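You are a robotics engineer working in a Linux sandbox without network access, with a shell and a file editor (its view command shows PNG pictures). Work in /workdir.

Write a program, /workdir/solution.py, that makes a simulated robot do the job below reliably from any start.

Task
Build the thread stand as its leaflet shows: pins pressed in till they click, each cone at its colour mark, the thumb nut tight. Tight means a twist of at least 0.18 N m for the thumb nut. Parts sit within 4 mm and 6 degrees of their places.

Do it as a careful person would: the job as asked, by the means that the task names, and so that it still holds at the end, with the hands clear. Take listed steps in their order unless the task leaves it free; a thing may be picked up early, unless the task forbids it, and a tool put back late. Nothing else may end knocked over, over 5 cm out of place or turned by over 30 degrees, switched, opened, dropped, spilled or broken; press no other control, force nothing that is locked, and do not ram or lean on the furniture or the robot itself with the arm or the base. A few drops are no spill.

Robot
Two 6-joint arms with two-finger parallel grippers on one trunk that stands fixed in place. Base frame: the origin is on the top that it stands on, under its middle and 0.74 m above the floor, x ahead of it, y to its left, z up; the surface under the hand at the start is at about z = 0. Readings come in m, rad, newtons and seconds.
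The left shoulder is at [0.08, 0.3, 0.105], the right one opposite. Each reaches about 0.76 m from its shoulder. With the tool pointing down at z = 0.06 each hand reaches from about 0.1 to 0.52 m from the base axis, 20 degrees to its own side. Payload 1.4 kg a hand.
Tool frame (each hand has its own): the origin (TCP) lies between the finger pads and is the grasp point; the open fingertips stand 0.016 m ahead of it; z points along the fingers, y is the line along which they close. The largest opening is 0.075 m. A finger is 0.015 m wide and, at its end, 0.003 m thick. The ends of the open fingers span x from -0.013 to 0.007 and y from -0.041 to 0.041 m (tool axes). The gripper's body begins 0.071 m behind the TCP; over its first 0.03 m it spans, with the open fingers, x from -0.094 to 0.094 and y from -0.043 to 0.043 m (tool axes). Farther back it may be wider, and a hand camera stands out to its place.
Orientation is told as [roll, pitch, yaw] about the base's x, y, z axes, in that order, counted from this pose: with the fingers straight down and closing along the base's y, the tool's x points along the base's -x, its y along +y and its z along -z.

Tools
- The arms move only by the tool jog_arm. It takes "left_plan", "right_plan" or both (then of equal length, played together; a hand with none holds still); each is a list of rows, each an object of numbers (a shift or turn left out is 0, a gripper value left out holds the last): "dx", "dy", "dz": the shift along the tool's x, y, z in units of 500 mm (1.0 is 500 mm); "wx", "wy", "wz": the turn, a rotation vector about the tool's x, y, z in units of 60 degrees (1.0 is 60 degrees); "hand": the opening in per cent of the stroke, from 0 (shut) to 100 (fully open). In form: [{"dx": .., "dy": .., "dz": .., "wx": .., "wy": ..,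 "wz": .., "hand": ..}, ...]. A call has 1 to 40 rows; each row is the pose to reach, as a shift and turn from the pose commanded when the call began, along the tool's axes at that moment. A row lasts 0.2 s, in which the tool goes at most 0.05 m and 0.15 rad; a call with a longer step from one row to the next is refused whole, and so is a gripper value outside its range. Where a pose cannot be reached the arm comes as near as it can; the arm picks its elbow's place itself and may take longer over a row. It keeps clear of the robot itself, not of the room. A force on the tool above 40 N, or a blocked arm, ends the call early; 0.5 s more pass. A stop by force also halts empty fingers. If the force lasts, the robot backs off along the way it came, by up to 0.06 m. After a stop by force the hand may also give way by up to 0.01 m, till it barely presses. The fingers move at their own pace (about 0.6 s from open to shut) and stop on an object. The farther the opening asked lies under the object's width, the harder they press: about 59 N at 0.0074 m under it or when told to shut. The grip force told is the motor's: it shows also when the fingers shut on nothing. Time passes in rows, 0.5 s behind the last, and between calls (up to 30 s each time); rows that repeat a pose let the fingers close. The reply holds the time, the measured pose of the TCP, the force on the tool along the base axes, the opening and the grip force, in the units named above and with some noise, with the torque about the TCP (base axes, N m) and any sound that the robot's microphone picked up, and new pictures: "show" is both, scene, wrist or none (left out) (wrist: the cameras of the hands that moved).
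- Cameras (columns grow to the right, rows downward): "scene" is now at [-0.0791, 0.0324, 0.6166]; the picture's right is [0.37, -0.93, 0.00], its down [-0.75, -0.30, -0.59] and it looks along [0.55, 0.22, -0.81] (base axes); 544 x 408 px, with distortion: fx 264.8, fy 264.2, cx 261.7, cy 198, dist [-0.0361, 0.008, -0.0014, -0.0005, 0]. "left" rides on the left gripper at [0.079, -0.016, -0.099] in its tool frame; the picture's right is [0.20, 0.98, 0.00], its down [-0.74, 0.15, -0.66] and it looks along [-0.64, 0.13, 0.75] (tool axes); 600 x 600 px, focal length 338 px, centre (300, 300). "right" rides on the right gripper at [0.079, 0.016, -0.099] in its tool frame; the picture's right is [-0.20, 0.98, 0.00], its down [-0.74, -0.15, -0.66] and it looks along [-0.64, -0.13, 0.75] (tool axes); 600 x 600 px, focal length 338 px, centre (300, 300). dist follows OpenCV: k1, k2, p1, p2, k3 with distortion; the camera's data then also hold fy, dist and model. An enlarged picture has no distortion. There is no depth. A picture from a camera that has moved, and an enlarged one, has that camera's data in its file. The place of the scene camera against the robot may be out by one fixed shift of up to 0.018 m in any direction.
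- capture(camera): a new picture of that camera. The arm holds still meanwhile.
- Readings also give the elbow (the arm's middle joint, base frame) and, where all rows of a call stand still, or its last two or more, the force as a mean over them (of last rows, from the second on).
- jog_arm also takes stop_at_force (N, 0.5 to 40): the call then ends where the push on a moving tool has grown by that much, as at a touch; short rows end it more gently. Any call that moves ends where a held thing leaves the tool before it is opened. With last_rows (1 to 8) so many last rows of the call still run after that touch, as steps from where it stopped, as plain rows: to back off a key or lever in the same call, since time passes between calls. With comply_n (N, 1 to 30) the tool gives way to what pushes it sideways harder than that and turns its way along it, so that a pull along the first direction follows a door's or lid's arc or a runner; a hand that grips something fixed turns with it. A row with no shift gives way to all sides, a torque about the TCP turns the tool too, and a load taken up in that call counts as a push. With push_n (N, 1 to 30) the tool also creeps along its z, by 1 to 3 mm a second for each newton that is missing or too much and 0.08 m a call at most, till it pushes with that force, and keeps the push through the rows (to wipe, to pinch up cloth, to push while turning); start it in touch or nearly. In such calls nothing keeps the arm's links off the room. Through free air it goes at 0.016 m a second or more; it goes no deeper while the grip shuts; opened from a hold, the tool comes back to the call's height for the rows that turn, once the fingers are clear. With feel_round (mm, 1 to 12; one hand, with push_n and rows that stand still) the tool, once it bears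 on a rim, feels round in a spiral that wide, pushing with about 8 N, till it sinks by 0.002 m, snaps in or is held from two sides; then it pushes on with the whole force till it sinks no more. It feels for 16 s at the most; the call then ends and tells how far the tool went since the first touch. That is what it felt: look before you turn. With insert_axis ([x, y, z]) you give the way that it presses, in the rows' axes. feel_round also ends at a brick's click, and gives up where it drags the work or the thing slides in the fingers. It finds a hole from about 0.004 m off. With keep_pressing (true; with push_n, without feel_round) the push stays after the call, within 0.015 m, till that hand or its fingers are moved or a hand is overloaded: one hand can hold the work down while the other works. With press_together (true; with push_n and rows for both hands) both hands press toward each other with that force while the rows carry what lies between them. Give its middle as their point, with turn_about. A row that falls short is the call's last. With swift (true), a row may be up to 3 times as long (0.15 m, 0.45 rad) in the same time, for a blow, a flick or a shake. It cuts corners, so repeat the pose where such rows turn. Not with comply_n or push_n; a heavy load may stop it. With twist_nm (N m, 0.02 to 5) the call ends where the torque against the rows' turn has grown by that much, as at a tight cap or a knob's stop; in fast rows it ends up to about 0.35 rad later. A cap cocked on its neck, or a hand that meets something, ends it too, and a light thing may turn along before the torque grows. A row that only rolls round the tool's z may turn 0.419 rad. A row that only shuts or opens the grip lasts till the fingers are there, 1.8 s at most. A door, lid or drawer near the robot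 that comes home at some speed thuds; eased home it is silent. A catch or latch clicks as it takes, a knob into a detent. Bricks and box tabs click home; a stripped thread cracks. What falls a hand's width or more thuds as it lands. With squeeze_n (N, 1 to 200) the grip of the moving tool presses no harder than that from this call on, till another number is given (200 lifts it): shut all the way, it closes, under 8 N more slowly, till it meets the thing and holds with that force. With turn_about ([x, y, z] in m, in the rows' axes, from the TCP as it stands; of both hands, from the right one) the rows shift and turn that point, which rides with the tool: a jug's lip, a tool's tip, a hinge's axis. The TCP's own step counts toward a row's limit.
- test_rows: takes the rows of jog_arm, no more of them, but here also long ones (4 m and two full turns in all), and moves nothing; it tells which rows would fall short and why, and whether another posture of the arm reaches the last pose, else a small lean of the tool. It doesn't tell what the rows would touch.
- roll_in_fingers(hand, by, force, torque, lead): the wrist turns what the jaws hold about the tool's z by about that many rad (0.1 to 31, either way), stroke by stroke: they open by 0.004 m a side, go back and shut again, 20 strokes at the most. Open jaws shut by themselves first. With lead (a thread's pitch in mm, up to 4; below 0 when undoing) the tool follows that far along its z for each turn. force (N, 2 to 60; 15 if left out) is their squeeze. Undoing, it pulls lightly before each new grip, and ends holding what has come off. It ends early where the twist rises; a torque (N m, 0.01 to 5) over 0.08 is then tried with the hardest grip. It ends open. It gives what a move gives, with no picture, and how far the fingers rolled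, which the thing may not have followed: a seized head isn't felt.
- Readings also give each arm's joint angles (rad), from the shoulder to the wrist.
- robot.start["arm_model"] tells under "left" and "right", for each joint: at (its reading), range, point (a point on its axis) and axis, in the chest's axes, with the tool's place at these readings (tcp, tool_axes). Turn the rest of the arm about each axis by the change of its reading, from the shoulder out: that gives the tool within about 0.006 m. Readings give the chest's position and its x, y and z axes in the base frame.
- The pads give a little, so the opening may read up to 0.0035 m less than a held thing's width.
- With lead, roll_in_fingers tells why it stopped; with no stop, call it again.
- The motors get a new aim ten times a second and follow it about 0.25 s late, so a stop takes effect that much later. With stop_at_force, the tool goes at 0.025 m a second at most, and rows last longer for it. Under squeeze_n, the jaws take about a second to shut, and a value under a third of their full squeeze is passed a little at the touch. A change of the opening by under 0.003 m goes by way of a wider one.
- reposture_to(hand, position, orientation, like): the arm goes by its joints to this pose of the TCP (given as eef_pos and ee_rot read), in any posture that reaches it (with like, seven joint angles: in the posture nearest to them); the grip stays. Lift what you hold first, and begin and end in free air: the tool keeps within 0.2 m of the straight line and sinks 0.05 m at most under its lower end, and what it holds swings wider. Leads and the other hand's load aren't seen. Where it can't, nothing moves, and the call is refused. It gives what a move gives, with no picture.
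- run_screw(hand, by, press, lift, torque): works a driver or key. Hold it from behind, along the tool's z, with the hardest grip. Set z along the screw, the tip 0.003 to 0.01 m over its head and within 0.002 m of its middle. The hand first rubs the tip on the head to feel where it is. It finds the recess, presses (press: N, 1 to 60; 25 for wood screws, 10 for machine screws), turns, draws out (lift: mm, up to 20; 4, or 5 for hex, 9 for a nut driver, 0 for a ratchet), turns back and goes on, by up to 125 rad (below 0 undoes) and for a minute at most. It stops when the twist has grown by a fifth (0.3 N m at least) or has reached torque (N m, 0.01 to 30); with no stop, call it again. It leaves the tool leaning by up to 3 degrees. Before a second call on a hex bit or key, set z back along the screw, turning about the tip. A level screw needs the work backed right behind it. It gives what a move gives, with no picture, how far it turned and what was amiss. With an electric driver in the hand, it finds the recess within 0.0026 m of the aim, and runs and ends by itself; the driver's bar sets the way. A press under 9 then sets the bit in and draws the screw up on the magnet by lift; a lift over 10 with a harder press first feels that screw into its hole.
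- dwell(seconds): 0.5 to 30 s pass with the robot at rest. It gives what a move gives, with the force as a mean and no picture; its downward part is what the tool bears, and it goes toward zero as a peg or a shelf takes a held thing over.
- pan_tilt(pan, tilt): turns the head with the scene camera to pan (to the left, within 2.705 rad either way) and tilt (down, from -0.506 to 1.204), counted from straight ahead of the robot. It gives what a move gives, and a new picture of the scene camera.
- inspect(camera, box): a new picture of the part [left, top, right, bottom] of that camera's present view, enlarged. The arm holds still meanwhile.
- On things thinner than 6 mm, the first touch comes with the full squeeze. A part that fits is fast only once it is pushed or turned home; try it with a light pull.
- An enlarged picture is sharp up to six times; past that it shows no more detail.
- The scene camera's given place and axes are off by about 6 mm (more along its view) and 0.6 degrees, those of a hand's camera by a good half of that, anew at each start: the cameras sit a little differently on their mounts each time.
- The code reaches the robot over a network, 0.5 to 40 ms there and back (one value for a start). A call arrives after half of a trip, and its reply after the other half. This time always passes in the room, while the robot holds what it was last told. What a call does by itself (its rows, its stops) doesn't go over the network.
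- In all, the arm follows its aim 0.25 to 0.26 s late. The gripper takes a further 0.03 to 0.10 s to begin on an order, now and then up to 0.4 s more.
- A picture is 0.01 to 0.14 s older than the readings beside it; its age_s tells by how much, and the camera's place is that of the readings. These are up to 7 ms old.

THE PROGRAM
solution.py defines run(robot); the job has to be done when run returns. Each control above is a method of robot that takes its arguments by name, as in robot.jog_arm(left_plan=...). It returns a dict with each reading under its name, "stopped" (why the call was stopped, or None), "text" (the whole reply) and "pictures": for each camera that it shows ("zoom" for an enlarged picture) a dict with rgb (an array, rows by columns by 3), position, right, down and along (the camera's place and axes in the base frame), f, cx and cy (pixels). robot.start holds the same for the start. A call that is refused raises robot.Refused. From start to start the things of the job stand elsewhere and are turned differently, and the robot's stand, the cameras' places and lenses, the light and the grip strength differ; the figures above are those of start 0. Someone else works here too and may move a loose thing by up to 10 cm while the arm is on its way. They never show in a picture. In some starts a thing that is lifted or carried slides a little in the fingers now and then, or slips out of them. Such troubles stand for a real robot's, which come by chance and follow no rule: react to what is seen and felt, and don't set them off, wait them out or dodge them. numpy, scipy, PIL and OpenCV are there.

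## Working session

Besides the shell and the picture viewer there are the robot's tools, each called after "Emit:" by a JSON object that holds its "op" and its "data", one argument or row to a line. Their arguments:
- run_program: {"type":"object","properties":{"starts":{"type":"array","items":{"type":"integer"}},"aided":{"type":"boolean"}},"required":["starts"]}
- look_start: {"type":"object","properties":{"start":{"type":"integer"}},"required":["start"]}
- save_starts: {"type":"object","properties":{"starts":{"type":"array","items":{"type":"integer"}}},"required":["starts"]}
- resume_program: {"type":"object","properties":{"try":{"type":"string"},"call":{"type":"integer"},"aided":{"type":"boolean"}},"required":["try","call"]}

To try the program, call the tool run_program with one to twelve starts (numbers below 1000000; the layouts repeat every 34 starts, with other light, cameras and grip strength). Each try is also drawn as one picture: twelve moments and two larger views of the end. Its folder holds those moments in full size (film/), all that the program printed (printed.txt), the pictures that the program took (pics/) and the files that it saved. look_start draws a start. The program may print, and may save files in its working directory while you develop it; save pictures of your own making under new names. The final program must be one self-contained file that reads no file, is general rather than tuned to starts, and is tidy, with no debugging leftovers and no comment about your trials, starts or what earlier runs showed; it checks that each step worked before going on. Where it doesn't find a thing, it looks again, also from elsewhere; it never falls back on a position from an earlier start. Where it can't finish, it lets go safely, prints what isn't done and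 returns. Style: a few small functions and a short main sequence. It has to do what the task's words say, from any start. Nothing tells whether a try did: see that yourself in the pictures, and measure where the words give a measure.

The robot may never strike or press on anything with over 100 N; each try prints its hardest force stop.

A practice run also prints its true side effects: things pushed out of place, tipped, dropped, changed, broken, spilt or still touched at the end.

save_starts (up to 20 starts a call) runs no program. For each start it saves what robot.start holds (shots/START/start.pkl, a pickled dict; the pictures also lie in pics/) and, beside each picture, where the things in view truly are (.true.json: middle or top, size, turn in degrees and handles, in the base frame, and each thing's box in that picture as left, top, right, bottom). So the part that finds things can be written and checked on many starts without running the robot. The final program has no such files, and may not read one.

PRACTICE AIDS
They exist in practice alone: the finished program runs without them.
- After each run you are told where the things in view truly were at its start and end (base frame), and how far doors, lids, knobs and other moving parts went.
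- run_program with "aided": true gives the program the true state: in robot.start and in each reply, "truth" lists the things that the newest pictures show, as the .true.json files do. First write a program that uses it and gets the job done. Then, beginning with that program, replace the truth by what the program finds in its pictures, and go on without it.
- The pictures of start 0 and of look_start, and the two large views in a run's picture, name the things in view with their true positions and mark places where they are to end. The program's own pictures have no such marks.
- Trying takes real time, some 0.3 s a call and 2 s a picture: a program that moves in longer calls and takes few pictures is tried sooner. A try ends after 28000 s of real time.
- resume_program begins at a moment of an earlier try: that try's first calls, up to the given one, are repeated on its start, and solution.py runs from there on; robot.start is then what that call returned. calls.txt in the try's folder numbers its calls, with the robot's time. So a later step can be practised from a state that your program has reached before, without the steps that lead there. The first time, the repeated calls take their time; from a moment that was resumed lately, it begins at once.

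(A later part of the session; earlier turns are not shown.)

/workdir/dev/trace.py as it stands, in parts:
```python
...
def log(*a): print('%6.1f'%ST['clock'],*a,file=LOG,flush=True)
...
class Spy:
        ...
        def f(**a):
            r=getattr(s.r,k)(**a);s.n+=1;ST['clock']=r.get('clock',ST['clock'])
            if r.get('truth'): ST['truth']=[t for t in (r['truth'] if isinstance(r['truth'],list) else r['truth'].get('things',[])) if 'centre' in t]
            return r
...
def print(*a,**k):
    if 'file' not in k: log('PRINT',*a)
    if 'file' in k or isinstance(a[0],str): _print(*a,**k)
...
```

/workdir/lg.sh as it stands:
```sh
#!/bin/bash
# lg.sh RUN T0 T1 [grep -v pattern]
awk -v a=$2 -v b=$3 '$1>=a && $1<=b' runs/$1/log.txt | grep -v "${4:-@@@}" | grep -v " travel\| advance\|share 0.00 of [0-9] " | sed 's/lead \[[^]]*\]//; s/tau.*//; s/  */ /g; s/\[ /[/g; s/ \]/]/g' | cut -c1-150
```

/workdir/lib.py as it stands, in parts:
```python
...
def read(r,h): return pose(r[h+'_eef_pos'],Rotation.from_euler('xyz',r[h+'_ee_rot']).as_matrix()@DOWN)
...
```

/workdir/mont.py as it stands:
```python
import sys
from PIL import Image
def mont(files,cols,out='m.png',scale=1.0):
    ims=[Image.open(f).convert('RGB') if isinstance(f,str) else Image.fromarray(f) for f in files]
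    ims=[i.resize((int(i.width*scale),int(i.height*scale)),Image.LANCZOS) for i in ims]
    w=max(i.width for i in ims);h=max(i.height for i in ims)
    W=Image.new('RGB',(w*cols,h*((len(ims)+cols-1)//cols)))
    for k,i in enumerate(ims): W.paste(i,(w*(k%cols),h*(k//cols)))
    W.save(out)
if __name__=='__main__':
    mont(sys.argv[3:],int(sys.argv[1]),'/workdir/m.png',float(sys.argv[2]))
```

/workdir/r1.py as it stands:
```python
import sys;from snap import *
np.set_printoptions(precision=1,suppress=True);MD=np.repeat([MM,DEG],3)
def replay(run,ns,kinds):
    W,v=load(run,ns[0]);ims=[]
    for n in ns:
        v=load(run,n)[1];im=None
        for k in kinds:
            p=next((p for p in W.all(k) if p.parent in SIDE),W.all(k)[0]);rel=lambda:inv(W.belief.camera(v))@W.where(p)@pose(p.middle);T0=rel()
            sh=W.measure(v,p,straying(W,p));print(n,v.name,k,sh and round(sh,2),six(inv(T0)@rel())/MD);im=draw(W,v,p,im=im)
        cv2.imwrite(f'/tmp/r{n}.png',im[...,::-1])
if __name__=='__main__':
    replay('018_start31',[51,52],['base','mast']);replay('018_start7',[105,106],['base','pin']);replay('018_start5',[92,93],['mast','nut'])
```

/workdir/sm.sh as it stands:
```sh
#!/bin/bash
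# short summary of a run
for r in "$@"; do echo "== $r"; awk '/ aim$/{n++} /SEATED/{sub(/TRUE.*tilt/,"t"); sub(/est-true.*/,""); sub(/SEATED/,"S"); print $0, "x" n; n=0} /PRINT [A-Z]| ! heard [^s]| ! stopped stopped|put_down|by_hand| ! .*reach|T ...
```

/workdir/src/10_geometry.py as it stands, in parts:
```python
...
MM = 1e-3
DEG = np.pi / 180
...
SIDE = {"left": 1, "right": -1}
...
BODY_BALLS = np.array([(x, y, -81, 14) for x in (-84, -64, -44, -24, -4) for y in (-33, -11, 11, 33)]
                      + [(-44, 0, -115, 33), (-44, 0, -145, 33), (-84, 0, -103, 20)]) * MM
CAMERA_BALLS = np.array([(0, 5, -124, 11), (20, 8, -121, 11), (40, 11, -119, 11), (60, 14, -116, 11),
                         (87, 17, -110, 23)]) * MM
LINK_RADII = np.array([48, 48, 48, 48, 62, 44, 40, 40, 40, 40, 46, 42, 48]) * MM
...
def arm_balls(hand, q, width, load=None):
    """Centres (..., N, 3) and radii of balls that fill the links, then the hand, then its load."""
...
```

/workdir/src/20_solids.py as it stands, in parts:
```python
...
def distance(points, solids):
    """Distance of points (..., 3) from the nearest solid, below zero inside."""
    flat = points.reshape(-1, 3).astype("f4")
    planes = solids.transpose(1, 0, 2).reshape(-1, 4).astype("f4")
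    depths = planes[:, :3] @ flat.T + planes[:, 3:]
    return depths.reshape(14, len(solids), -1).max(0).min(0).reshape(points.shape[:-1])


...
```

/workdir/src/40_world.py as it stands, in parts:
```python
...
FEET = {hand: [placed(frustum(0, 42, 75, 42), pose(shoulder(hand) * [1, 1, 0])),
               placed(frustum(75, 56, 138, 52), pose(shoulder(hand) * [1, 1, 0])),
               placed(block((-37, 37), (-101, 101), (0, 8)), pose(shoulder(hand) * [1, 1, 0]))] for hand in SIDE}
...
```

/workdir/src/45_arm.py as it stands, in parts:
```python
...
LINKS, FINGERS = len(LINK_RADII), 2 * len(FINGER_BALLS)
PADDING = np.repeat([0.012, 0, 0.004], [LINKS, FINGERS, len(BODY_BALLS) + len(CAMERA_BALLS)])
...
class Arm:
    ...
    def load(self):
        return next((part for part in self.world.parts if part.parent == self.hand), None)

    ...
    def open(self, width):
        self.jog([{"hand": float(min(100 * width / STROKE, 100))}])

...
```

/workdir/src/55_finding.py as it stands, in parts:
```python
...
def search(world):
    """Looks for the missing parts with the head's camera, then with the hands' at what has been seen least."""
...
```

Emit:
{"op": "run_program", "data": {
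  "starts": [5,31,24,19,12],
  "aided": true
}}

```text
start 5: the program ran to its end; ended at 4007 s after 1905 calls; force stops 0; side effects: none; picture: runs/019_start5/film.png
truly, at the start (base frame, m): thread stand base middle [0.36, 0.255, 0.018], turned -90.0 degrees; cone dish middle [0.258, 0.685, 0.019], turned -104.0 degrees; cone holder middle [0.486, 0.117, 0.02], turned -82.0 degrees; yellow thread cone middle [0.451, 0.522, 0.067], turned -18.0 degrees; cone dish middle [0.086, 0.483, 0.007], turned -114.0 degrees; cone holder middle [0.196, -0.195, 0.02], turned 7.0 degrees; green thread cone middle [0.351, 0.648, 0.067], turned -104.0 degrees; cone dish middle [0.357, 0.463, 0.019], turned -2.0 degrees; cone holder middle [0.222, 0.154, 0.02], turned 113.0 degrees; red thread cone middle [0.463, 0.682, 0.067], turned 63.0 degrees; cone dish middle [0.176, 0.387, 0.007], turned -132.0 degrees; cone holder middle [0.449, -0.015, 0.036], turned -43.0 degrees; blue thread cone middle [0.473, 0.429, 0.055], turned -21.0 degrees; steel mast middle [0.48, -0.155, 0.117], turned -90.0 degrees; thread guide bar middle [0.37, 0.032, 0.028], turned 0.0 degrees; spool pin middle [0.405, -0.02, 0.052], turned 90.0 degrees
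truly, at the end (base frame, m): thread stand base middle [0.36, 0.255, 0.018], turned -90.0 degrees; cone dish middle [0.258, 0.685, 0.019], turned -104.0 degrees; cone holder middle [0.486, 0.117, 0.02], turned -82.0 degrees; yellow thread cone middle [0.451, 0.522, 0.067], turned -18.0 degrees; cone dish middle [0.086, 0.483, 0.007], turned -114.0 degrees; green thread cone middle [0.351, 0.648, 0.067], turned -104.0 degrees; cone dish middle [0.357, 0.463, 0.019], turned -2.0 degrees; cone holder middle [0.222, 0.154, 0.02], turned 113.0 degrees; red thread cone middle [0.463, 0.682, 0.067], turned 63.0 degrees; cone dish middle [0.176, 0.387, 0.007], turned -132.0 degrees; cone holder middle [0.449, -0.015, 0.036], turned -43.0 degrees; blue thread cone middle [0.473, 0.429, 0.055], turned -21.0 degrees; steel mast middle [0.368, 0.255, 0.12], turned -91.0 degrees; thread guide bar middle [0.368, 0.255, 0.216], turned -95.0 degrees; spool pin middle [0.405, -0.02, 0.052], turned 90.0 degrees; spool pin middle [0.405, -0.07, 0.052], turned 90.0 degrees
Trouble with the nut: the nut doesn't get tight.
Trouble with the nut: the nut doesn't get tight.
Trouble with the nut: the nut doesn't get tight.
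Trouble with the nut: the nut doesn't get tight.
Trouble with the nut: the nut doesn't get tight.
enough
clock 4007

start 31: the program ran to its end; ended at 287 s after 181 calls; force stops 0; side effects: none; picture: runs/019_start31/film.png
truly, at the start (base frame, m): thread stand base middle [0.321, 0.233, 0.018], turned -168.0 degrees; cone dish middle [0.32, 0.381, 0.007], turned 140.0 degrees; cone holder middle [0.461, 0.087, 0.02], turned -64.0 degrees; yellow thread cone middle [0.471, 0.575, 0.067], turned -42.0 degrees; cone dish middle [0.116, 0.473, 0.007], turned -37.0 degrees; cone holder middle [0.17, 0.034, 0.02], turned -47.0 degrees; green thread cone middle [0.423, 0.747, 0.055], turned -80.0 degrees; cone dish middle [0.283, 0.689, 0.019], turned -18.0 degrees; cone holder middle [0.254, -0.253, 0.02], turned 38.0 degrees; cone dish middle [0.368, 0.492, 0.019], turned 90.0 degrees; cone holder middle [0.279, -0.055, 0.036], turned 72.0 degrees; blue thread cone middle [0.458, 0.492, 0.067], turned 90.0 degrees; steel mast middle [0.48, -0.155, 0.117], turned -90.0 degrees; thread guide bar middle [0.37, 0.032, 0.028], turned 0.0 degrees; spool pin middle [0.405, -0.02, 0.052], turned 90.0 degrees; spool pin middle [0.405, -0.07, 0.052], turned 90.0 degrees
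truly, at the end (base frame, m): thread stand base middle [0.321, 0.233, 0.018], turned -168.0 degrees; cone dish middle [0.32, 0.381, 0.007], turned 140.0 degrees; cone holder middle [0.461, 0.087, 0.02], turned -64.0 degrees; yellow thread cone middle [0.471, 0.575, 0.067], turned -42.0 degrees; cone dish middle [0.116, 0.473, 0.007], turned -37.0 degrees; cone holder middle [0.17, 0.034, 0.02], turned -47.0 degrees; green thread cone middle [0.423, 0.747, 0.055], turned -80.0 degrees; cone dish middle [0.283, 0.689, 0.019], turned -18.0 degrees; cone holder middle [0.254, -0.253, 0.02], turned 38.0 degrees; red thread cone middle [0.458, 0.668, 0.067], turned 90.0 degrees; cone dish middle [0.368, 0.492, 0.019], turned 90.0 degrees; cone holder middle [0.279, -0.055, 0.036], turned 72.0 degrees; blue thread cone middle [0.458, 0.492, 0.067], turned 90.0 degrees; steel mast middle [0.322, 0.225, 0.12], turned 12.0 degrees; thread guide bar middle [0.322, 0.225, 0.216], turned 14.0 degrees; spool pin middle [0.405, -0.02, 0.052], turned 90.0 degrees
Trouble with the nut: out of the right arm's reach.
Trouble with the nut: out of the right arm's reach.
Trouble with the nut: out of the right arm's reach.
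Trouble with the nut: out of the right arm's reach.
Trouble with the nut: out of the right arm's reach.
enough
clock 287

start 24: the program ran to its end; ended at 1120 s after 553 calls; force stops 0; side effects: none; picture: runs/019_start24/film.png
truly, at the start (base frame, m): thread stand base middle [0.347, 0.263, 0.018], turned -91.0 degrees; cone dish middle [0.136, 0.69, 0.007], turned -64.0 degrees; cone holder middle [0.26, -0.243, 0.02], turned 65.0 degrees; yellow thread cone middle [0.439, 0.598, 0.067], turned 82.0 degrees; cone dish middle [0.069, 0.51, 0.007], turned 68.0 degrees; cone holder middle [0.171, -0.044, 0.02], turned -30.0 degrees; green thread cone middle [0.284, 0.676, 0.067], turned -157.0 degrees; cone dish middle [0.21, 0.292, 0.007], turned -68.0 degrees; cone holder middle [0.234, -0.143, 0.036], turned -126.0 degrees; red thread cone middle [0.456, 0.693, 0.067], turned -148.0 degrees; cone dish middle [0.347, 0.491, 0.019], turned 32.0 degrees; cone holder middle [0.33, -0.043, 0.036], turned 32.0 degrees; blue thread cone middle [0.485, 0.507, 0.067], turned -93.0 degrees; steel mast middle [0.48, -0.155, 0.117], turned -90.0 degrees; thread guide bar middle [0.37, 0.032, 0.028], turned 0.0 degrees; spool pin middle [0.405, -0.02, 0.052], turned 90.0 degrees
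truly, at the end (base frame, m): thread stand base middle [0.347, 0.263, 0.018], turned -91.0 degrees; cone holder middle [0.26, -0.243, 0.02], turned 65.0 degrees; yellow thread cone middle [0.439, 0.598, 0.067], turned 82.0 degrees; cone holder middle [0.171, -0.044, 0.02], turned -30.0 degrees; cone holder middle [0.233, -0.142, 0.036], turned -126.0 degrees; red thread cone middle [0.456, 0.693, 0.067], turned -148.0 degrees; cone holder middle [0.329, -0.043, 0.036], turned 32.0 degrees; blue thread cone middle [0.485, 0.507, 0.067], turned -93.0 degrees; steel mast middle [0.355, 0.263, 0.12], turned -94.0 degrees; thread guide bar middle [0.355, 0.262, 0.216], turned -94.0 degrees; spool pin middle [0.404, -0.02, 0.052], turned 90.0 degrees; spool pin middle [0.404, -0.07, 0.052], turned 90.0 degrees; spool pin middle [0.404, -0.12, 0.052], turned 90.0 degrees; spool pin middle [0.404, -0.17, 0.052], turned 90.0 degrees; thumb nut middle [0.355, 0.263, 0.227], turned -159.0 degrees; thread stand leaflet middle [0.63, 0.227, 0.133], turned -89.0 degrees
Trouble with the bar: the bar doesn't sit in its place.
Trouble with the bar: the bar doesn't sit in its place.
Trouble with the nut: the nut is not where it was.
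Trouble with the nut: no nut is to be seen.
Trouble with the nut: the nut doesn't get tight.
enough
clock 1120

start 19: the program ran to its end; ended at 5657 s after 1856 calls; force stops 0; side effects: none; picture: runs/019_start19/film.png
truly, at the start (base frame, m): thread stand base middle [0.36, 0.055, 0.018], turned -90.0 degrees; cone dish middle [0.155, 0.325, 0.007], turned -8.0 degrees; cone holder middle [0.468, -0.013, 0.02], turned -147.0 degrees; yellow thread cone middle [0.485, 0.374, 0.067], turned 108.0 degrees; cone dish middle [0.369, 0.274, 0.019], turned -17.0 degrees; cone holder middle [0.167, -0.202, 0.02], turned 102.0 degrees; green thread cone middle [0.286, 0.498, 0.067], turned 160.0 degrees; cone dish middle [0.21, 0.124, 0.007], turned -38.0 degrees; cone holder middle [0.242, -0.061, 0.02], turned -50.0 degrees; red thread cone middle [0.458, 0.468, 0.067], turned 90.0 degrees; cone dish middle [0.368, 0.539, 0.007], turned 5.0 degrees; cone holder middle [0.487, -0.261, 0.036], turned -153.0 degrees; blue thread cone middle [0.468, 0.258, 0.067], turned -95.0 degrees; steel mast middle [0.48, -0.355, 0.117], turned -90.0 degrees; thread guide bar middle [0.37, -0.168, 0.028], turned 0.0 degrees; spool pin middle [0.405, -0.22, 0.052], turned 90.0 degrees
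truly, at the end (base frame, m): thread stand base middle [0.359, 0.056, 0.018], turned -91.0 degrees; cone dish middle [0.369, 0.186, 0.026], turned 22.0 degrees; cone holder middle [0.365, -0.074, 0.043], turned 179.0 degrees; yellow thread cone middle [0.369, 0.186, 0.078], turned 77.0 degrees; cone dish middle [0.366, 0.004, 0.026], turned -63.0 degrees; cone holder middle [0.366, 0.004, 0.043], turned 138.0 degrees; green thread cone middle [0.367, 0.108, 0.078], turned 100.0 degrees; cone dish middle [0.365, -0.074, 0.026], turned -83.0 degrees; cone holder middle [0.369, 0.186, 0.043], turned -10.0 degrees; red thread cone middle [0.365, 0.003, 0.078], turned 32.0 degrees; cone dish middle [0.368, 0.108, 0.026], turned -11.0 degrees; cone holder middle [0.368, 0.108, 0.043], turned -1.0 degrees; blue thread cone middle [0.365, -0.073, 0.078], turned -144.0 degrees; steel mast middle [0.367, 0.055, 0.12], turned -91.0 degrees; thread guide bar middle [0.367, 0.055, 0.216], turned 84.0 degrees; spool pin middle [0.366, 0.003, 0.055], turned 104.0 degrees
Trouble with the holder: out of the right arm's reach.
Trouble with the nut: the nut doesn't get tight.
Trouble with the nut: the nut doesn't get tight.
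Trouble with the nut: the nut doesn't get tight.
Trouble with the nut: the nut doesn't get tight.
enough
clock 5657

start 12: the program ran to its end; ended at 2249 s after 1057 calls; force stops 0; side effects: none; picture: runs/019_start12/film.png
truly, at the start (base frame, m): thread stand base middle [0.265, 0.083, 0.018], turned -1.0 degrees; cone dish middle [0.292, 0.283, 0.019], turned 6.0 degrees; cone holder middle [0.178, -0.344, 0.02], turned 22.0 degrees; yellow thread cone middle [0.468, 0.366, 0.067], turned -137.0 degrees; cone dish middle [0.143, 0.45, 0.007], turned -177.0 degrees; cone holder middle [0.478, -0.249, 0.036], turned -96.0 degrees; cone dish middle [0.167, 0.309, 0.007], turned 13.0 degrees; cone holder middle [0.408, -0.082, 0.02], turned 101.0 degrees; red thread cone middle [0.459, 0.495, 0.067], turned 54.0 degrees; cone dish middle [0.275, 0.371, 0.019], turned -178.0 degrees; cone holder middle [0.323, -0.347, 0.036], turned -53.0 degrees; blue thread cone middle [0.45, 0.185, 0.022], turned 8.0 degrees; steel mast middle [0.48, -0.355, 0.117], turned -90.0 degrees; thread guide bar middle [0.37, -0.168, 0.028], turned 0.0 degrees; spool pin middle [0.405, -0.22, 0.052], turned 90.0 degrees; spool pin middle [0.405, -0.27, 0.052], turned 90.0 degrees
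truly, at the end (base frame, m): thread stand base middle [0.265, 0.083, 0.018], turned -1.0 degrees; cone dish middle [0.395, 0.088, 0.026], turned -26.0 degrees; cone holder middle [0.135, 0.094, 0.043], turned 104.0 degrees; yellow thread cone middle [0.135, 0.093, 0.078], turned 163.0 degrees; cone dish middle [0.213, 0.092, 0.026], turned 48.0 degrees; green thread cone middle [0.213, 0.093, 0.078], turned 105.0 degrees; cone dish middle [0.136, 0.094, 0.026], turned -125.0 degrees; red thread cone middle [0.317, 0.091, 0.078], turned -7.0 degrees; cone dish middle [0.317, 0.09, 0.026], turned 112.0 degrees; cone holder middle [0.213, 0.092, 0.043], turned 39.0 degrees; blue thread cone middle [0.394, 0.089, 0.078], turned 115.0 degrees; steel mast middle [0.265, 0.091, 0.12], turned -1.0 degrees; thread guide bar middle [0.266, 0.091, 0.216], turned -5.0 degrees; spool pin middle [0.317, 0.09, 0.055], turned 149.0 degrees; spool pin middle [0.395, 0.088, 0.055], turned 149.0 degrees; spool pin middle [0.213, 0.092, 0.055], turned 164.0 degrees
Trouble with the dish: the left arm was stopped: out of reach.
Trouble with the dish: the left arm was stopped: out of reach.
Trouble with the holder: the right arm was stopped: out of reach.
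Trouble with the nut: the nut doesn't get tight.
Trouble with the nut: the nut doesn't get tight.
enough
clock 2249
```

```bash
cd /workdir; for s in 5 31 24 19 12; do ./sm.sh 019_start$s | grep -v "S dish\|S holder\|S .* cone\|S pin.*x1\|stopped stopped" | cut -c1-100 | head -22; done; grep -n "TIGHT\|TRY" runs/019_*/log.txt
```

```text
== 019_start5
 175.3 S mast [-0.1 -0.4 -0.6] t 0 yaw -90.0 x1
 175.3 by_hand bar left
 295.4 S bar [ 0.2 -0.7 0.3] t 2 yaw -92.0 x3
 357.8 S nut [ 0.2 0.8 -0.6] x2
 896.0  nut: the nut doesn't get tight.
 931.2 ! right hand out of reach, approached as far as the arm can row 1 (row 1: the arm can't take 
 941.1 ! right hand out of reach, approached as far as the arm can row 1 (row 1: the arm can't take 
 950.7 ! right hand out of reach, approached as far as the arm can row 1 (row 1: the arm can't take 
 960.3 ! right hand out of reach, approached as far as the arm can row 1 (row 1: the arm can't take 
1671.9  nut: the nut doesn't get tight.
1690.7 ! right hand out of reach, approached as far as the arm can row 1 (row 1: the arm can't take 
1700.7 ! right hand out of reach, approached as far as the arm can row 1 (row 1: the arm can't take 
1710.7 ! right hand out of reach, approached as far as the arm can row 1 (row 1: the arm can't take 
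1720.3 ! right hand out of reach, approached as far as the arm can row 1 (row 1: the arm can't take 
2464.9  nut: the nut doesn't get tight.
2486.6 ! right hand out of reach, approached as far as the arm can row 1 (row 1: the arm can't take 
2496.8 ! right hand out of reach, approached as far as the arm can row 1 (row 1: the arm can't take 
2506.4 ! right hand out of reach, approached as far as the arm can row 1 (row 1: the arm can't take 
2516.2 ! right hand out of reach, approached as far as the arm can row 1 (row 1: the arm can't take 
3229.0  nut: the nut doesn't get tight.
3257.3 ! right hand out of reach, approached as far as the arm can row 1 (row 1: the arm can't take 
== 019_start31
 182.6 S mast [-0.7 0.2 -0.9] t 0 yaw 12.0 x1
 244.9 S bar [-0.3 -0.1 -0.3] t 0 yaw 14.0 x2
 282.5 S nut [ 0.2 -0. -0.7] x1
 287.2  nut: out of the right arm's reach.
 287.2  nut: out of the right arm's reach.
 287.2  nut: out of the right arm's reach.
 287.2  nut: out of the right arm's reach.
 287.2  nut: out of the right arm's reach.
== 019_start24
 220.2 S mast [ 0.8 -1.8 -1.5] t 0 yaw -91.0 x1
 220.2 by_hand bar left
 305.9 S bar [ 0.1 -0.3 0.9] t 2 yaw -95.0 x1
 305.9  bar: the bar doesn't sit in its place.
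 354.6 S bar [-0.1 -0.1 3.1] t 0 yaw -95.0 x1
 354.6  bar: the bar doesn't sit in its place.
 449.8 S bar [ 0.1 -0. -0.8] t 0 yaw -87.0 x4
 490.3 S nut [-0.2 -0.2 -0.4] t 0 yaw -128.0 x1
 493.9  nut: the nut is not where it was.
 581.9  nut: no nut is to be seen.
1119.7  nut: the nut doesn't get tight.
== 019_start19
 515.6  holder: out of the right arm's reach.
 515.6 put_down right holder
 917.6 S mast [ 0.4 -1. -1.9] t 0 yaw -89.0 x1
 968.4 S bar [ 0.4 0.5 -1.3] t 0 yaw 90.0 x1
1026.6 S nut [ 0.2 0.6 -1.9] x2
1527.7  nut: the nut doesn't get tight.
1557.3 ! right hand out of reach, approached as far as the arm can row 1 (row 1: the arm can't take 
1568.7 ! right hand out of reach, approached as far as the arm can row 1 (row 1: the arm can't take 
1580.2 ! right hand out of reach, approached as far as the arm can row 1 (row 1: the arm can't take 
1591.1 ! right hand out of reach, approached as far as the arm can row 1 (row 1: the arm can't take 
1627.9 TIGHTENED
3020.7  nut: the nut doesn't get tight.
4265.2  nut: the nut doesn't get tight.
4322.2 TIGHTENED
5656.8  nut: the nut doesn't get tight.
== 019_start12
 326.0 S pin [0. 0.7 1.8] t 0 yaw 149.0 x2
 465.7 ! left hand out of reach, approached as far as the arm can row 16 (row 16: the arm would meet
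 466.4  dish: the left arm was stopped: out of reach.
 469.4 ! left hand out of reach, approached as far as the arm can row 4 (row 4: the arm would meet t
 470.1  dish: the left arm was stopped: out of reach.
 646.6 ! right hand out of reach, approached as far as the arm can row 24 (row 24: the arm would mee
 647.3  holder: the right arm was stopped: out of reach.
 717.9 put_down left blue cone
 998.6 S mast [ 1.4 0.4 -0.4] t 0 yaw -1.0 x1
1048.0 S bar [-0.1 0.2 -0.5] t 0 yaw -1.0 x1
1084.3 S nut [ 0.3 -0.2 -0.5] x1
1121.1 ! right hand out of reach, approached as far as the arm can row 1 (row 1: the arm can't take 
1600.8  nut: the nut doesn't get tight.
2248.8  nut: the nut doesn't get tight.
runs/019_start19/log.txt:1452:1627.9 TIGHTENED
runs/019_start19/log.txt:1461:1627.9 TRY 0.25
runs/019_start19/log.txt:1510:1720.1 TRY 0.4
runs/019_start19/log.txt:1568:1802.6 TRY 0.6
runs/019_start19/log.txt:2030:4322.2 TIGHTENED
runs/019_start19/log.txt:2039:4322.2 TRY 0.25
runs/019_start19/log.txt:2075:4365.0 TRY 0.4
runs/019_start19/log.txt:2133:4522.3 TRY 0.6
```

```bash
cd /workdir; awk '/ tighten/{f++} f==1' runs/019_start5/log.txt | grep -v "travel\|base share" | sed 's/  */ /g; s/\[ /[/g' | sed -E 's/([0-9]\.[0-9]{3})[0-9]+/\1/g' | cut -c1-150 | (head -24; echo ...; tail -14)
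```

```text
 357.8 tighten
 357.8 reach_for left nut
 361.5 see#129 left mast share 0.71 of 17 d [0.7 0.3 0.1 0. -0. 0. ]
 361.5 see#129 left bar share 0.74 of 88 d [-0.3 0.4 0.7 0.2 -0.4 -0.1]
 361.5 see#129 left nut share 0.61 of 86 d [0.7 1.2 0.3 -0.2 -0.7 0.9]
 361.5 see#130 scene mast share 1.00 of 18 d [0. 0. -0. -0. 0. 0.1]
 361.5 see#130 scene bar share 1.00 of 13 d [-0.1 0.1 -0. -0. -0. 0.1]
 361.5 see#130 scene nut share 0.00 of 0 d [0. 0. 0. -0. 0. -0.]
 366.1 approach miss [-0.1 2.1 -1.1] lead [12.2 -18.6 19.5 -28.7 -25.1 14.6]
 366.1 see#131 left mast share 0.67 of 21 d [-1.4 0.9 0. -0.4 -0.7 0.1]
 366.1 see#131 left bar share 0.95 of 40 d [1.5 -1.5 -0.1 0.4 0.5 -0. ]
 366.1 see#131 left nut share 0.63 of 83 d [0.9 0.8 0.2 -0.1 0.6 -0.9]
 366.1 see#132 scene mast share 1.00 of 15 d [0.5 -0.1 0. 0. 0.3 0.7]
 366.1 see#132 scene bar share 0.00 of 9 d [0. -0. 0. -0. -0. -0.]
 366.1 see#132 scene nut share 0.00 of 0 d [0. -0. -0. 0. -0. -0.]
 369.2 slide [11.9 12.4 -15. ] miss [0.2 -0.4 -0.3] lead [10.8 -16.6 17.3 -28.4 -27.2 18.2] F [2. -6.8 5. ] w 52.0
 371.5 shut w 26.8 9.6
 376.8 swing [('base', -90.0, 0), ('mast', -91.0, 1), (' bar', -93.0, 1)] [-4. -5.9 0. ] tz 0.13 w 26.8 9.3
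 376.8 PRINT 0 -89.437 0 [-1.7 1.5 218. ] 0.219
 383.4 shut w 26.4 14.5
 389.5 swing [('base', -90.0, 0), ('mast', -91.0, 1), (' bar', -94.0, 1)] [-3.9 -6.8 0.2] tz 0.15 w 26.4 14.9
 389.5 PRINT 1 -89.474 0 [-1.4 0.8 216. ] 0.218
 396.1 shut w 26.4 15.0
 402.2 swing [('base', -90.0, 0), ('mast', -92.0, 1), (' bar', -94.0, 1)] [-2.7 -7.1 -0.3] tz 0.08 w 26.4 15.5
...
0.22 w 27.2 11.1
 864.9 PRINT 37 -89.643 0 [0.3 0.2 211.5] 0.213
 871.6 shut w 27.0 13.9
 877.8 swing [('base', -90.0, 0), ('mast', -93.0, 1), (' bar', -97.0, 1)] [-4.4 -7. -0.1] tz 0.21 w 27.2 14.6
 877.8 PRINT 38 -90.001 0 [0.7 0.5 212.4] 0.213
 884.8 shut w 27.2 7.2
 891.3 swing [('base', -90.0, 0), ('mast', -93.0, 1), (' bar', -97.0, 1)] [-3.2 -7.1 -1. ] tz 0.21 w 27.2 12.1
 891.3 PRINT 39 -89.778 0 [0.4 0.2 211.9] 0.213
```

```bash
cd /workdir; cat > tw.py <<'E'
import re,sys
def show(run,most=60):
    print('\n==',run);n=0
    for l in open(f'/workdir/runs/{run}/log.txt'):
        if re.search(r' reach_for \w+ nut|TRY|TIGHTENED|Trouble with the nut',l): print('\n'+l.strip()[:50],end=': ');n=0
        if 'heard' in l and 'snap' not in l and float(l.split()[0])>300: print('<',l.strip()[:60],'>',end=' ')
        m=re.search(r'swing (\[.*?\]) .*tz (\S+) w (\S+) (\S+)',l)
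        if m: T={a.strip():b for a,b,c in eval(m[1])};tz,ff=m[2],m[4]
        m=re.search(r'PRINT (\d+) (\S+) (\d+)',l)
        if m:
            n+=1
            if n<=most: print(f"{-float(m[2]):.0f}{'!'*(m[3]!='0')}/{float(tz)*100:.0f}"+(f"/n{T['nut']:.0f}" if 'nut' in T else ''),end=' ')
if __name__=='__main__':
    for r in sys.argv[2:]: show(r,int(sys.argv[1]))
E
python3 tw.py 50 019_start24; python3 tw.py 45 019_start5 | head -6;  python3 tw.py 45 019_start19 | head -4; python3 tw.py 14 019_start19 | tail -n +5 | head -20; grep -m2 "stopped" runs/019_start19/log.txt | cut -c1-300;  grep -m1 "can't take" runs/019_start19/log.txt | cut -c1-400; grep "would meet" runs/019_start12/log.txt | cut -c60-300
```

```text
== 019_start24

454.4 reach_for left nut: 
490.3 reach_for left nut: 
493.9  FAIL in reach_for the nut is not where it w: 
493.9 PRINT Trouble with the nut: the nut is not w: 
581.9 PRINT Trouble with the nut: no nut is to be : 
593.2 reach_for left nut: 80/18/n153 80/14/n74 80/18/n-5 80/17/n-84 80/15/n-164 79/16/n117 80/17/n37 80/17/n-43 80/13/n-122 79/15/n158 80/14/n79 80/17/n-1 80/13/n-80 79/17/n-160 79/13/n121 80/16/n41 79/19/n-37 80/17/n-117 79/15/n163 80/16/n84 80/12/n4 80/15/n-76 80/18/n-155 80/19/n125 80/16/n45 80/19/n-34 80/14/n-114 79/34/n-147 79/32/n-148 79/31/n-150 79/27/n-151 79/27/n-152 79/22/n-153 80/19/n-153 80/22/n-154 80/17/n-154 79/22/n-155 79/21/n-156 80/17/n-156 79/19/n-157 80/15/n-157 80/21/n-158 80/20/n-158 79/23/n-159 79/22/n-159 
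1119.7 PRINT Trouble with the nut: the nut doesn't: 
== 019_start5

302.4 reach_for left nut: 
357.8 reach_for left nut: 89/13 89/15 90/8 90/11 90/12 90/14 90/13 90/12 90/15 89/12 90/11 90/10 90/12 90/13 90/16 90/15 90/14 90/13 89/13 89/15 90/13 90/11 90/21 90/16 90/25 90/24 89/27 89/23 32!/11 90/22 90/18 90/19 90/19 90/19 90/21 90/19 90/22 90/22 90/21 90/21 
896.0 PRINT Trouble with the nut: the nut doesn't : 

== 019_start19

973.0 reach_for left nut: 
1026.6 reach_for left nut: 99/15 99/15 100/13 100/16 99/15 99/16 99/16 99/12 99/19 99/18 99/15 99/13 99/16 99/13 
1527.7 PRINT Trouble with the nut: the nut doesn't: 
1537.5 reach_for right nut: 59/23 59/17 60/18 59/16 59/16 58!/2 12!/8 
1627.9 TIGHTENED: 
1627.9 TRY 0.25: 
1627.9 reach_for right nut: 57/81 17!/21 21!/16 56/83 2!/21 2!/20 
1720.1 TRY 0.4: 
1720.1 reach_for right nut: 58/53 58/53 5!/22 5!/21 
1802.6 TRY 0.6: 
1802.6 reach_for right nut: 58/65 10!/21 57/70 57/80 56/99 56/95 56/98 57/88 57/79 58/63 58/47 59/43 58/54 58/58 
3020.7 PRINT Trouble with the nut: the nut doesn't: 
3024.7 reach_for right nut: 56/104 22!/28 56/99 24!/26 56/99 56/94 56/98 57/88 57/87 57/86 57/87 57/82 57/82 57/72 
4265.2 PRINT Trouble with the nut: the nut doesn't: 
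4269.2 reach_for right nut: 57/84 18!/23 17!/26 
4322.2 TIGHTENED: 
4322.2 TRY 0.25: 
4322.2 reach_for right nut: 57/87 3!/16 1!/13 
4365.0 TRY 0.4: 
4365.0 reach_for right nut: 57/84 4!/21 57/87 21!/19 56/85 56/92 56/92 22!/28 3!/23 
4522.3 TRY 0.6: 
1610.6   ! stopped stopped in row 12 (right hand): the held thing left the tool; the commanded pose is now the measured one
1610.6   ! stopped in row 12 (right hand) the held thing left the tool; the commanded pose is now the measured one
1557.3   ! right hand out of reach, approached as far as the arm can row 1 (row 1: the arm can't take that pose from this posture; short by 0.0 m and 0.052 rad)
 arm can row 16 (row 16: the arm would meet the robot's body; short by 0.004 m and 0.035 rad)
 arm can row 4 (row 4: the arm would meet the robot's body; short by 0.004 m and 0.017 rad)
e arm can row 24 (row 24: the arm would meet the robot's body; short by 0.004 m and 0.017 rad)
```

```bash
cd /workdir; cat > wall.py <<'E'
import glob,os,re,sys,time
for r in sorted(glob.glob(f'/workdir/runs/{sys.argv[1]}*')):
    C={int(m[2]):float(m[1]) for m in re.finditer(r'^\s*(\S+)\s+see#(\d+)',open(r+'/log.txt').read(),re.M)}
    F=sorted(glob.glob(r+'/ov/*.pkl'));f=lambda p:time.strftime('%H:%M',time.gmtime(os.path.getmtime(p)))
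    ks=sorted(C);ks=ks[::max(len(ks)//5,1)]
    print(r[14:],[(round(C[k]),f(f'{r}/ov/{k:03d}.pkl')) for k in ks],f(r+'/log.txt'),f(r+'/film.png'))
E
python3 wall.py 018; python3 wall.py 019; ls -la --time-style=full-iso runs/019_start12/pics | sed -n '4p;100p;200p;300p;400p;500p' | cut -c24-; sed -n '1,3p;600,604p' runs/019_start12/calls.txt | cut -c1-150; grep -h "! stopped stopped" runs/019_*/log.txt | sed 's/.*hand): //; s/;.*//' | sort | uniq -c; df -h /workdir | tail -1; nproc
```

```text
018_start19 [(21, '18:57'), (162, '19:01'), (341, '19:04'), (525, '19:07'), (702, '19:10'), (858, '19:13')] 19:13 00:00
018_start31 [(22, '18:57'), (49, '18:58'), (117, '19:00'), (159, '19:01'), (216, '19:01'), (229, '19:02')] 19:03 00:00
018_start5 [(22, '18:57'), (54, '18:59'), (155, '19:00'), (215, '19:01'), (284, '19:03'), (341, '19:04')] 19:04 00:00
018_start7 [(22, '18:58'), (198, '19:01'), (384, '19:05'), (594, '19:09'), (832, '19:13'), (1048, '19:17')] 19:18 00:00
018_start9 [(21, '18:57'), (156, '19:00'), (339, '19:04'), (530, '19:07'), (706, '19:10'), (892, '19:14')] 19:14 00:00
019_start12 [(21, '19:48'), (234, '19:53'), (452, '19:56'), (688, '20:00'), (933, '20:03'), (1618, '20:22')] 20:42 00:00
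019_start19 [(21, '19:48'), (241, '19:53'), (500, '19:56'), (760, '20:00'), (963, '20:03'), (4529, '22:32')] 23:33 00:00
019_start24 [(21, '19:48'), (175, '19:51'), (259, '19:53'), (348, '19:54'), (450, '19:56'), (602, '19:58')] 20:03 00:00
019_start31 [(22, '19:48'), (65, '19:50'), (142, '19:51'), (176, '19:52'), (225, '19:53'), (282, '19:53')] 19:53 00:00
019_start5 [(22, '19:48'), (113, '19:51'), (175, '19:52'), (252, '19:53'), (334, '19:55'), (3243, '20:28')] 20:36 00:00
t    198 1970-01-01 00:00:00.000000000 +0000 000_left.json
t    201 1970-01-01 00:00:00.000000000 +0000 060_zoom.json
t    200 1970-01-01 00:00:00.000000000 +0000 183_zoom.json
t    200 1970-01-01 00:00:00.000000000 +0000 297_zoom.json
t    198 1970-01-01 00:00:00.000000000 +0000 421_zoom.json
t    198 1970-01-01 00:00:00.000000000 +0000 538_zoom.json
1 0.9 s reposture_to
2 7.3 s jog_arm
3 8.2 s reposture_to
600 1032.7 s inspect
601 1039.2 s jog_arm
602 1041.9 s jog_arm
603 1041.9 s inspect
604 1042.3 s inspect
      2 the held thing left the tool
     25 the torque grew by the amount asked
/dev/vda        252G  4.8G   77G   6% /
2
```

```bash
cd /workdir; ./lg.sh 019_start24 490 494 | head -14; ./lg.sh 019_start12 455 480 "base share" | cut -c1-110 | head -24;  ./lg.sh 019_start12 636 650 "base share" | cut -c1-110 | head; ./lg.sh 019_start19 505 520 "base share" | cut -c1-110 | head -20; N=$(./lg.sh 019_start24 490 494 | grep -o "see#[0-9]*" | uniq | head -3| cut -c5-); python3 mont.py 3 0.7 $(for n in $N; do printf "runs/019_start24/ov/%03d.jpg " $n; done)
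```

```text
 490.3 see#172 left mast share 0.72 of 18 d [1.2 -0. 0.1 0.1 0.5 -0.2]
 490.3 see#172 left bar share 0.78 of 59 d [0. 0.6 -0.1 -0.1 -0. 0.5]
 490.3 see#172 left nut share 0.79 of 104 d [-0.2 0.2 -0.4 -0.4 0.3 -0.]
 490.3 SEATED nut [-0.2 -0.2 -0.4] TRUE [354. 263. 233.] tilt 0 yaw -128.0 est-true [4.8 -3. -1.]
 490.3 tighten
 490.3 reach_for left nut
 493.9 see#173 left mast share 0.56 of 18 d [-0.5 0.1 0.2 0.1 -0. -0.]
 493.9 see#173 left bar share 0.68 of 81 d [0.8 -0.8 0.5 0. 0.6 -0.5]
 493.9 see#173 left nut share 0.36 of 86 d [0. -0. 0. 0. -0. -0.]
 493.9 FAIL in reach_for the nut is not where it was
 493.9 FAIL in tighten the nut is not where it was
 493.9 PRINT Trouble with the nut: the nut is not where it was.
 493.9 get_clear
 493.9 search
 456.9 slide [0.4 -0.6 -76.7] miss [1.3 1. 0.1] F [-0.5 0.1 3.8] w 56.3
 456.9 let_go
 460.7 see#126 left pin share 0.93 of 43 d [0.7 0.1 0. -0.1 1. 0.]
 460.7 see#126 left dish share 0.94 of 160 d [-1.8 -0.1 -0.2 1.1 0.3 -0.]
 460.7 SEATED dish [0.1 1.6 -0.3] TRUE [213. 92. 26.] tilt 0 yaw 47.0 est-true [-2.1 -1.2 -0.1]
 460.7 take left dish
 460.7 reach_for left dish
 465.7 ! left hand out of reach, approached as far as the arm can row 16 (row 16: the arm would meet the robot
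 466.4 FAIL in reach_for the left arm was stopped: out of reach
 466.4 FAIL in take the left arm was stopped: out of reach
 466.4 PRINT Trouble with the dish: the left arm was stopped: out of reach.
 466.4 get_clear
 466.4 search
 466.4 take left dish
 466.4 reach_for left dish
 467.7 see#127 left dish share 0.88 of 176 d [0.2 1.6 -3.1 0.3 0. -0.]
 469.4 ! left hand out of reach, approached as far as the arm can row 4 (row 4: the arm would meet the robot's
 470.1 FAIL in reach_for the left arm was stopped: out of reach
 470.1 FAIL in take the left arm was stopped: out of reach
 470.1 PRINT Trouble with the dish: the left arm was stopped: out of reach.
 470.1 get_clear
 470.1 search
 470.1 take left dish
 470.1 reach_for left dish
 636.2 slide [1.3 -1.8 -55.8] miss [-0.2 1.3 -1.4] F [-2.5 -1.7 2.5] w 34.1
 636.2 let_go
 640.0 see#170 right pin share 0.75 of 28 d [-0. 0.2 0. -0.2 -0. 0.]
 640.0 see#170 right holder share 0.83 of 72 d [-2. 0.3 -0.8 1.4 -0.9 0.9]
 640.0 SEATED holder [-1.5 0.7 -0.8] TRUE [212. 92. 43.] tilt 0 yaw 38.0 est-true [-1.8 -2.8 -0.]
 640.0 take right holder
 640.0 reach_for right holder
 646.6 ! right hand out of reach, approached as far as the arm can row 24 (row 24: the arm would meet the robo
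 647.3 FAIL in reach_for the right arm was stopped: out of reach
 647.3 FAIL in take the right arm was stopped: out of reach
 506.9 slide [4.6 4.6 -21.8] miss [0.7 1.9 -0.3] F [-0.2 -2.2 5.1] w 59.1
 506.9 grasp right holder
 508.6 shut w 33.5 30.6
 510.8 slide [0. 0. 35.] miss [0.6 0.5 -2.5] F [0.4 -1.2 -4.7] w 33.5
 510.8 see#127 right holder share 0.77 of 109 d [-1.4 -0. 0.7 0.4 0.1 -0.]
 510.8 fit holder
 511.9 hover
 515.6 see#128 right pin share 0.82 of 50 d [0.4 0. 0. 0. 0.5 -0.1]
 515.6 see#128 right holder share 0.83 of 109 d [0.1 -0. -0.1 -0. 0.1 -0.]
 515.6 see#129 scene pin share 0.94 of 50 d [0.8 -0.1 0. 0.1 1. -0.]
 515.6 see#129 scene holder share 0.92 of 37 d [-1.2 -0.5 0. -0. -0. -0.]
 515.6 offset [-4.8 -2.8 110.5] rot [0.3 -1.6 -0.2] TRUE [369. 104. 154.] tilt 1 yaw -105.0 est-true [-1. 1.2 
 515.6 enter
 515.6 aim
 515.6 FAIL in aim out of the right arm's reach
 515.6 FAIL in enter out of the right arm's reach
 515.6 FAIL in fit out of the right arm's reach
 515.6 PRINT Trouble with the holder: out of the right arm's reach.
 515.6 get_clear
 515.6 search
```

View /workdir/m.png

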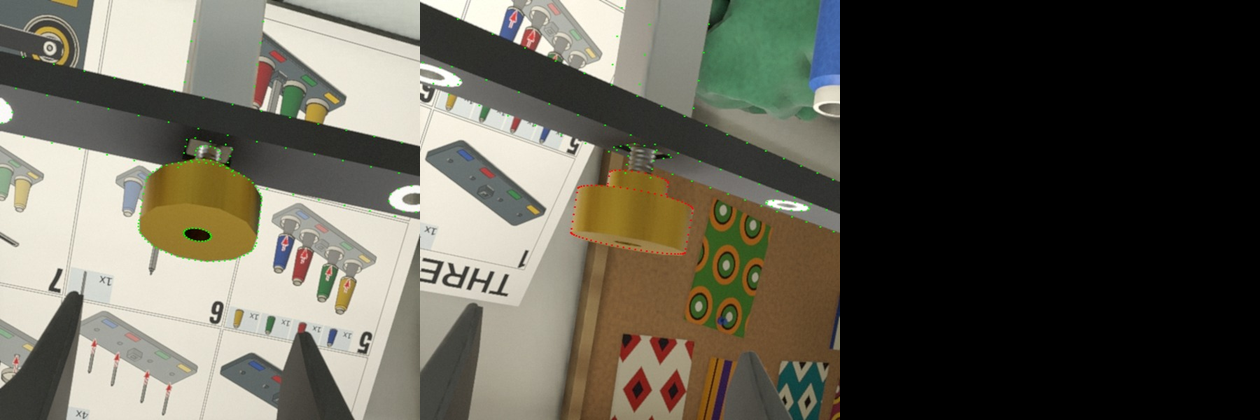

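```bash
cd /workdir; export OMP_NUM_THREADS=1 OPENBLAS_NUM_THREADS=1; python3 - <<'E'
from r1 import *
import glob
np.set_printoptions(precision=0)
def gaps(h,q,w):
    c,r=arm_balls(h,q,w);r=r+PADDING
    f=distance(c[4:],np.array(FEET[h]))-r[4:];D=norm(c[LINKS:,None]-c[:7],axis=-1)-r[LINKS:,None]-LINK_RADII[:7];i,j=np.unravel_index(D.argmin(),D.shape)
    return round(f.min()/MM),f.argmin()+4-len(r),round(D.min()/MM),i+LINKS-len(r),j
for run in ['019_start12','019_start19','018_start7','018_start9']:
    for p in sorted(glob.glob(f'runs/{run}/ov/*.pkl')):
        S=pickle.load(open(p,'rb'));h=S['name']
        if h in SIDE:
            g=gaps(h,S['joints'][h],S['widths'][h])
            if min(g[0],g[2])<22: print(run[4:],p[-7:-4],h,S['joints'][h]/DEG,*g)
print(LINKS,FINGERS,len(BODY_BALLS),len(CAMERA_BALLS))
E
./lg.sh 019_start12 470 485 "base share" | cut -c1-110 | head -16; ./lg.sh 019_start12 647 660 "base share" | cut -c1-110 | tail -n +7| head
```

```text
start12 026 left [-73. -33. 114.  81.   1.   1.] 78 -41 14 -1 2
start12 027 right [ 85. -34. 115.  81.   1.  -0.] 74 -72 14 -1 2
start12 127 left [ 16. -30. 139.  69.  -1. -32.] 16 -1 19 -64 0
start12 128 left [ 17. -31. 140.  69.  -1. -33.] 16 -64 15 -64 0
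start12 129 left [ 18. -29. 145.  63.  -1. -32.] 13 -1 16 -64 0
start12 130 left [ 18. -30. 142.  67.  -1. -32.] 13 -1 18 -9 0
start12 171 right [-22. -40. 143.  65.  -9.  46.] 17 -12 19 -33 0
start12 172 right [-25. -37. 148.  58.  -9.  46.] 17 -33 20 -12 0
start12 173 right [-26. -39. 145.  61.  -8.  43.] 21 -12 22 -12 0
start19 024 left [-64. -33. 115.  81.   0.   0.] 75 -72 14 -1 2
start19 025 right [ 73. -34. 115.  81.  -0.  -0.] 77 -41 14 -1 2
start19 105 left [ 33. -17. 133.  76.  -5. -26.] 14 -90 19 -72 0
start19 106 left [ 33. -14. 139.  68.  -5. -27.] 13 -80 20 -64 0
start19 107 left [ 32. -16. 137.  72.  -5. -28.] 17 -84 20 -68 0
start7 024 left [-88. -34. 115.  81.  -2.   0.] 76 -72 14 -1 2
start7 025 right [ 65. -34. 115.  81.   2.  -0.] 73 -41 14 -1 2
start9 024 left [-76. -33. 115.  81.  -1.   1.] 78 -41 15 -1 2
start9 025 right [ 83. -33. 115.  81.   0.  -1.] 75 -72 14 -1 2
start9 160 right [ 10. -26. 138.  70.   0.  31.] 17 -1 24 -33 0
start9 161 right [  9. -22. 143.  62.   1.  32.] 21 -1 23 -1 0
start9 162 right [  9. -24. 141.  66.   1.  33.] 21 -1 23 -12 0
13 62 23 5
 470.1 FAIL in reach_for the left arm was stopped: out of reach
 470.1 FAIL in take the left arm was stopped: out of reach
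 470.1 PRINT Trouble with the dish: the left arm was stopped: out of reach.
 470.1 get_clear
 470.1 search
 470.1 take left dish
 470.1 reach_for left dish
 471.4 see#128 left dish share 0.88 of 176 d [-0.4 -0.3 0.1 -0.1 0.1 0.1]
 475.4 approach miss [0.4 0.1 0.7] 
 475.4 see#129 left dish share 0.84 of 176 d [0.9 -0.5 -0.5 -0.1 -0.2 -0.]
 478.3 slide [0.6 1.2 -19.7] miss [0.1 -0.6 0.7] F [-0.3 -2.7 4.2] w 75.0
 478.3 grasp left dish
 480.0 shut w 56.4 21.0
 482.1 slide [0. 0. 35.] miss [-0.7 0.8 -0.2] F [0.9 -2.4 -4.4] w 56.4
 482.1 see#130 left dish share 0.56 of 158 d [0.7 0. 0.4 -0.1 -0.4 -0.]
 484.2 see#131 scene dish share 0.65 of 82 d [1.4 0.4 0.2 -0.1 -0.2 0.]
 647.3 reach_for right holder
 648.8 see#171 right holder share 0.91 of 122 d [3. -1.9 -1. -0.1 -0.6 -1.9]
 653.1 approach miss [1.1 -0.9 0.7] 
 653.1 see#172 right holder share 0.86 of 122 d [-0.4 0.5 -0.1 0.2 0. 1.2]
 655.9 slide [1.8 -3.2 -19.1] miss [1.5 -1.6 -0.4] F [-1.1 2.2 8.7] w 57.9
 655.9 grasp right holder
 657.9 shut w 34.1 26.2
```

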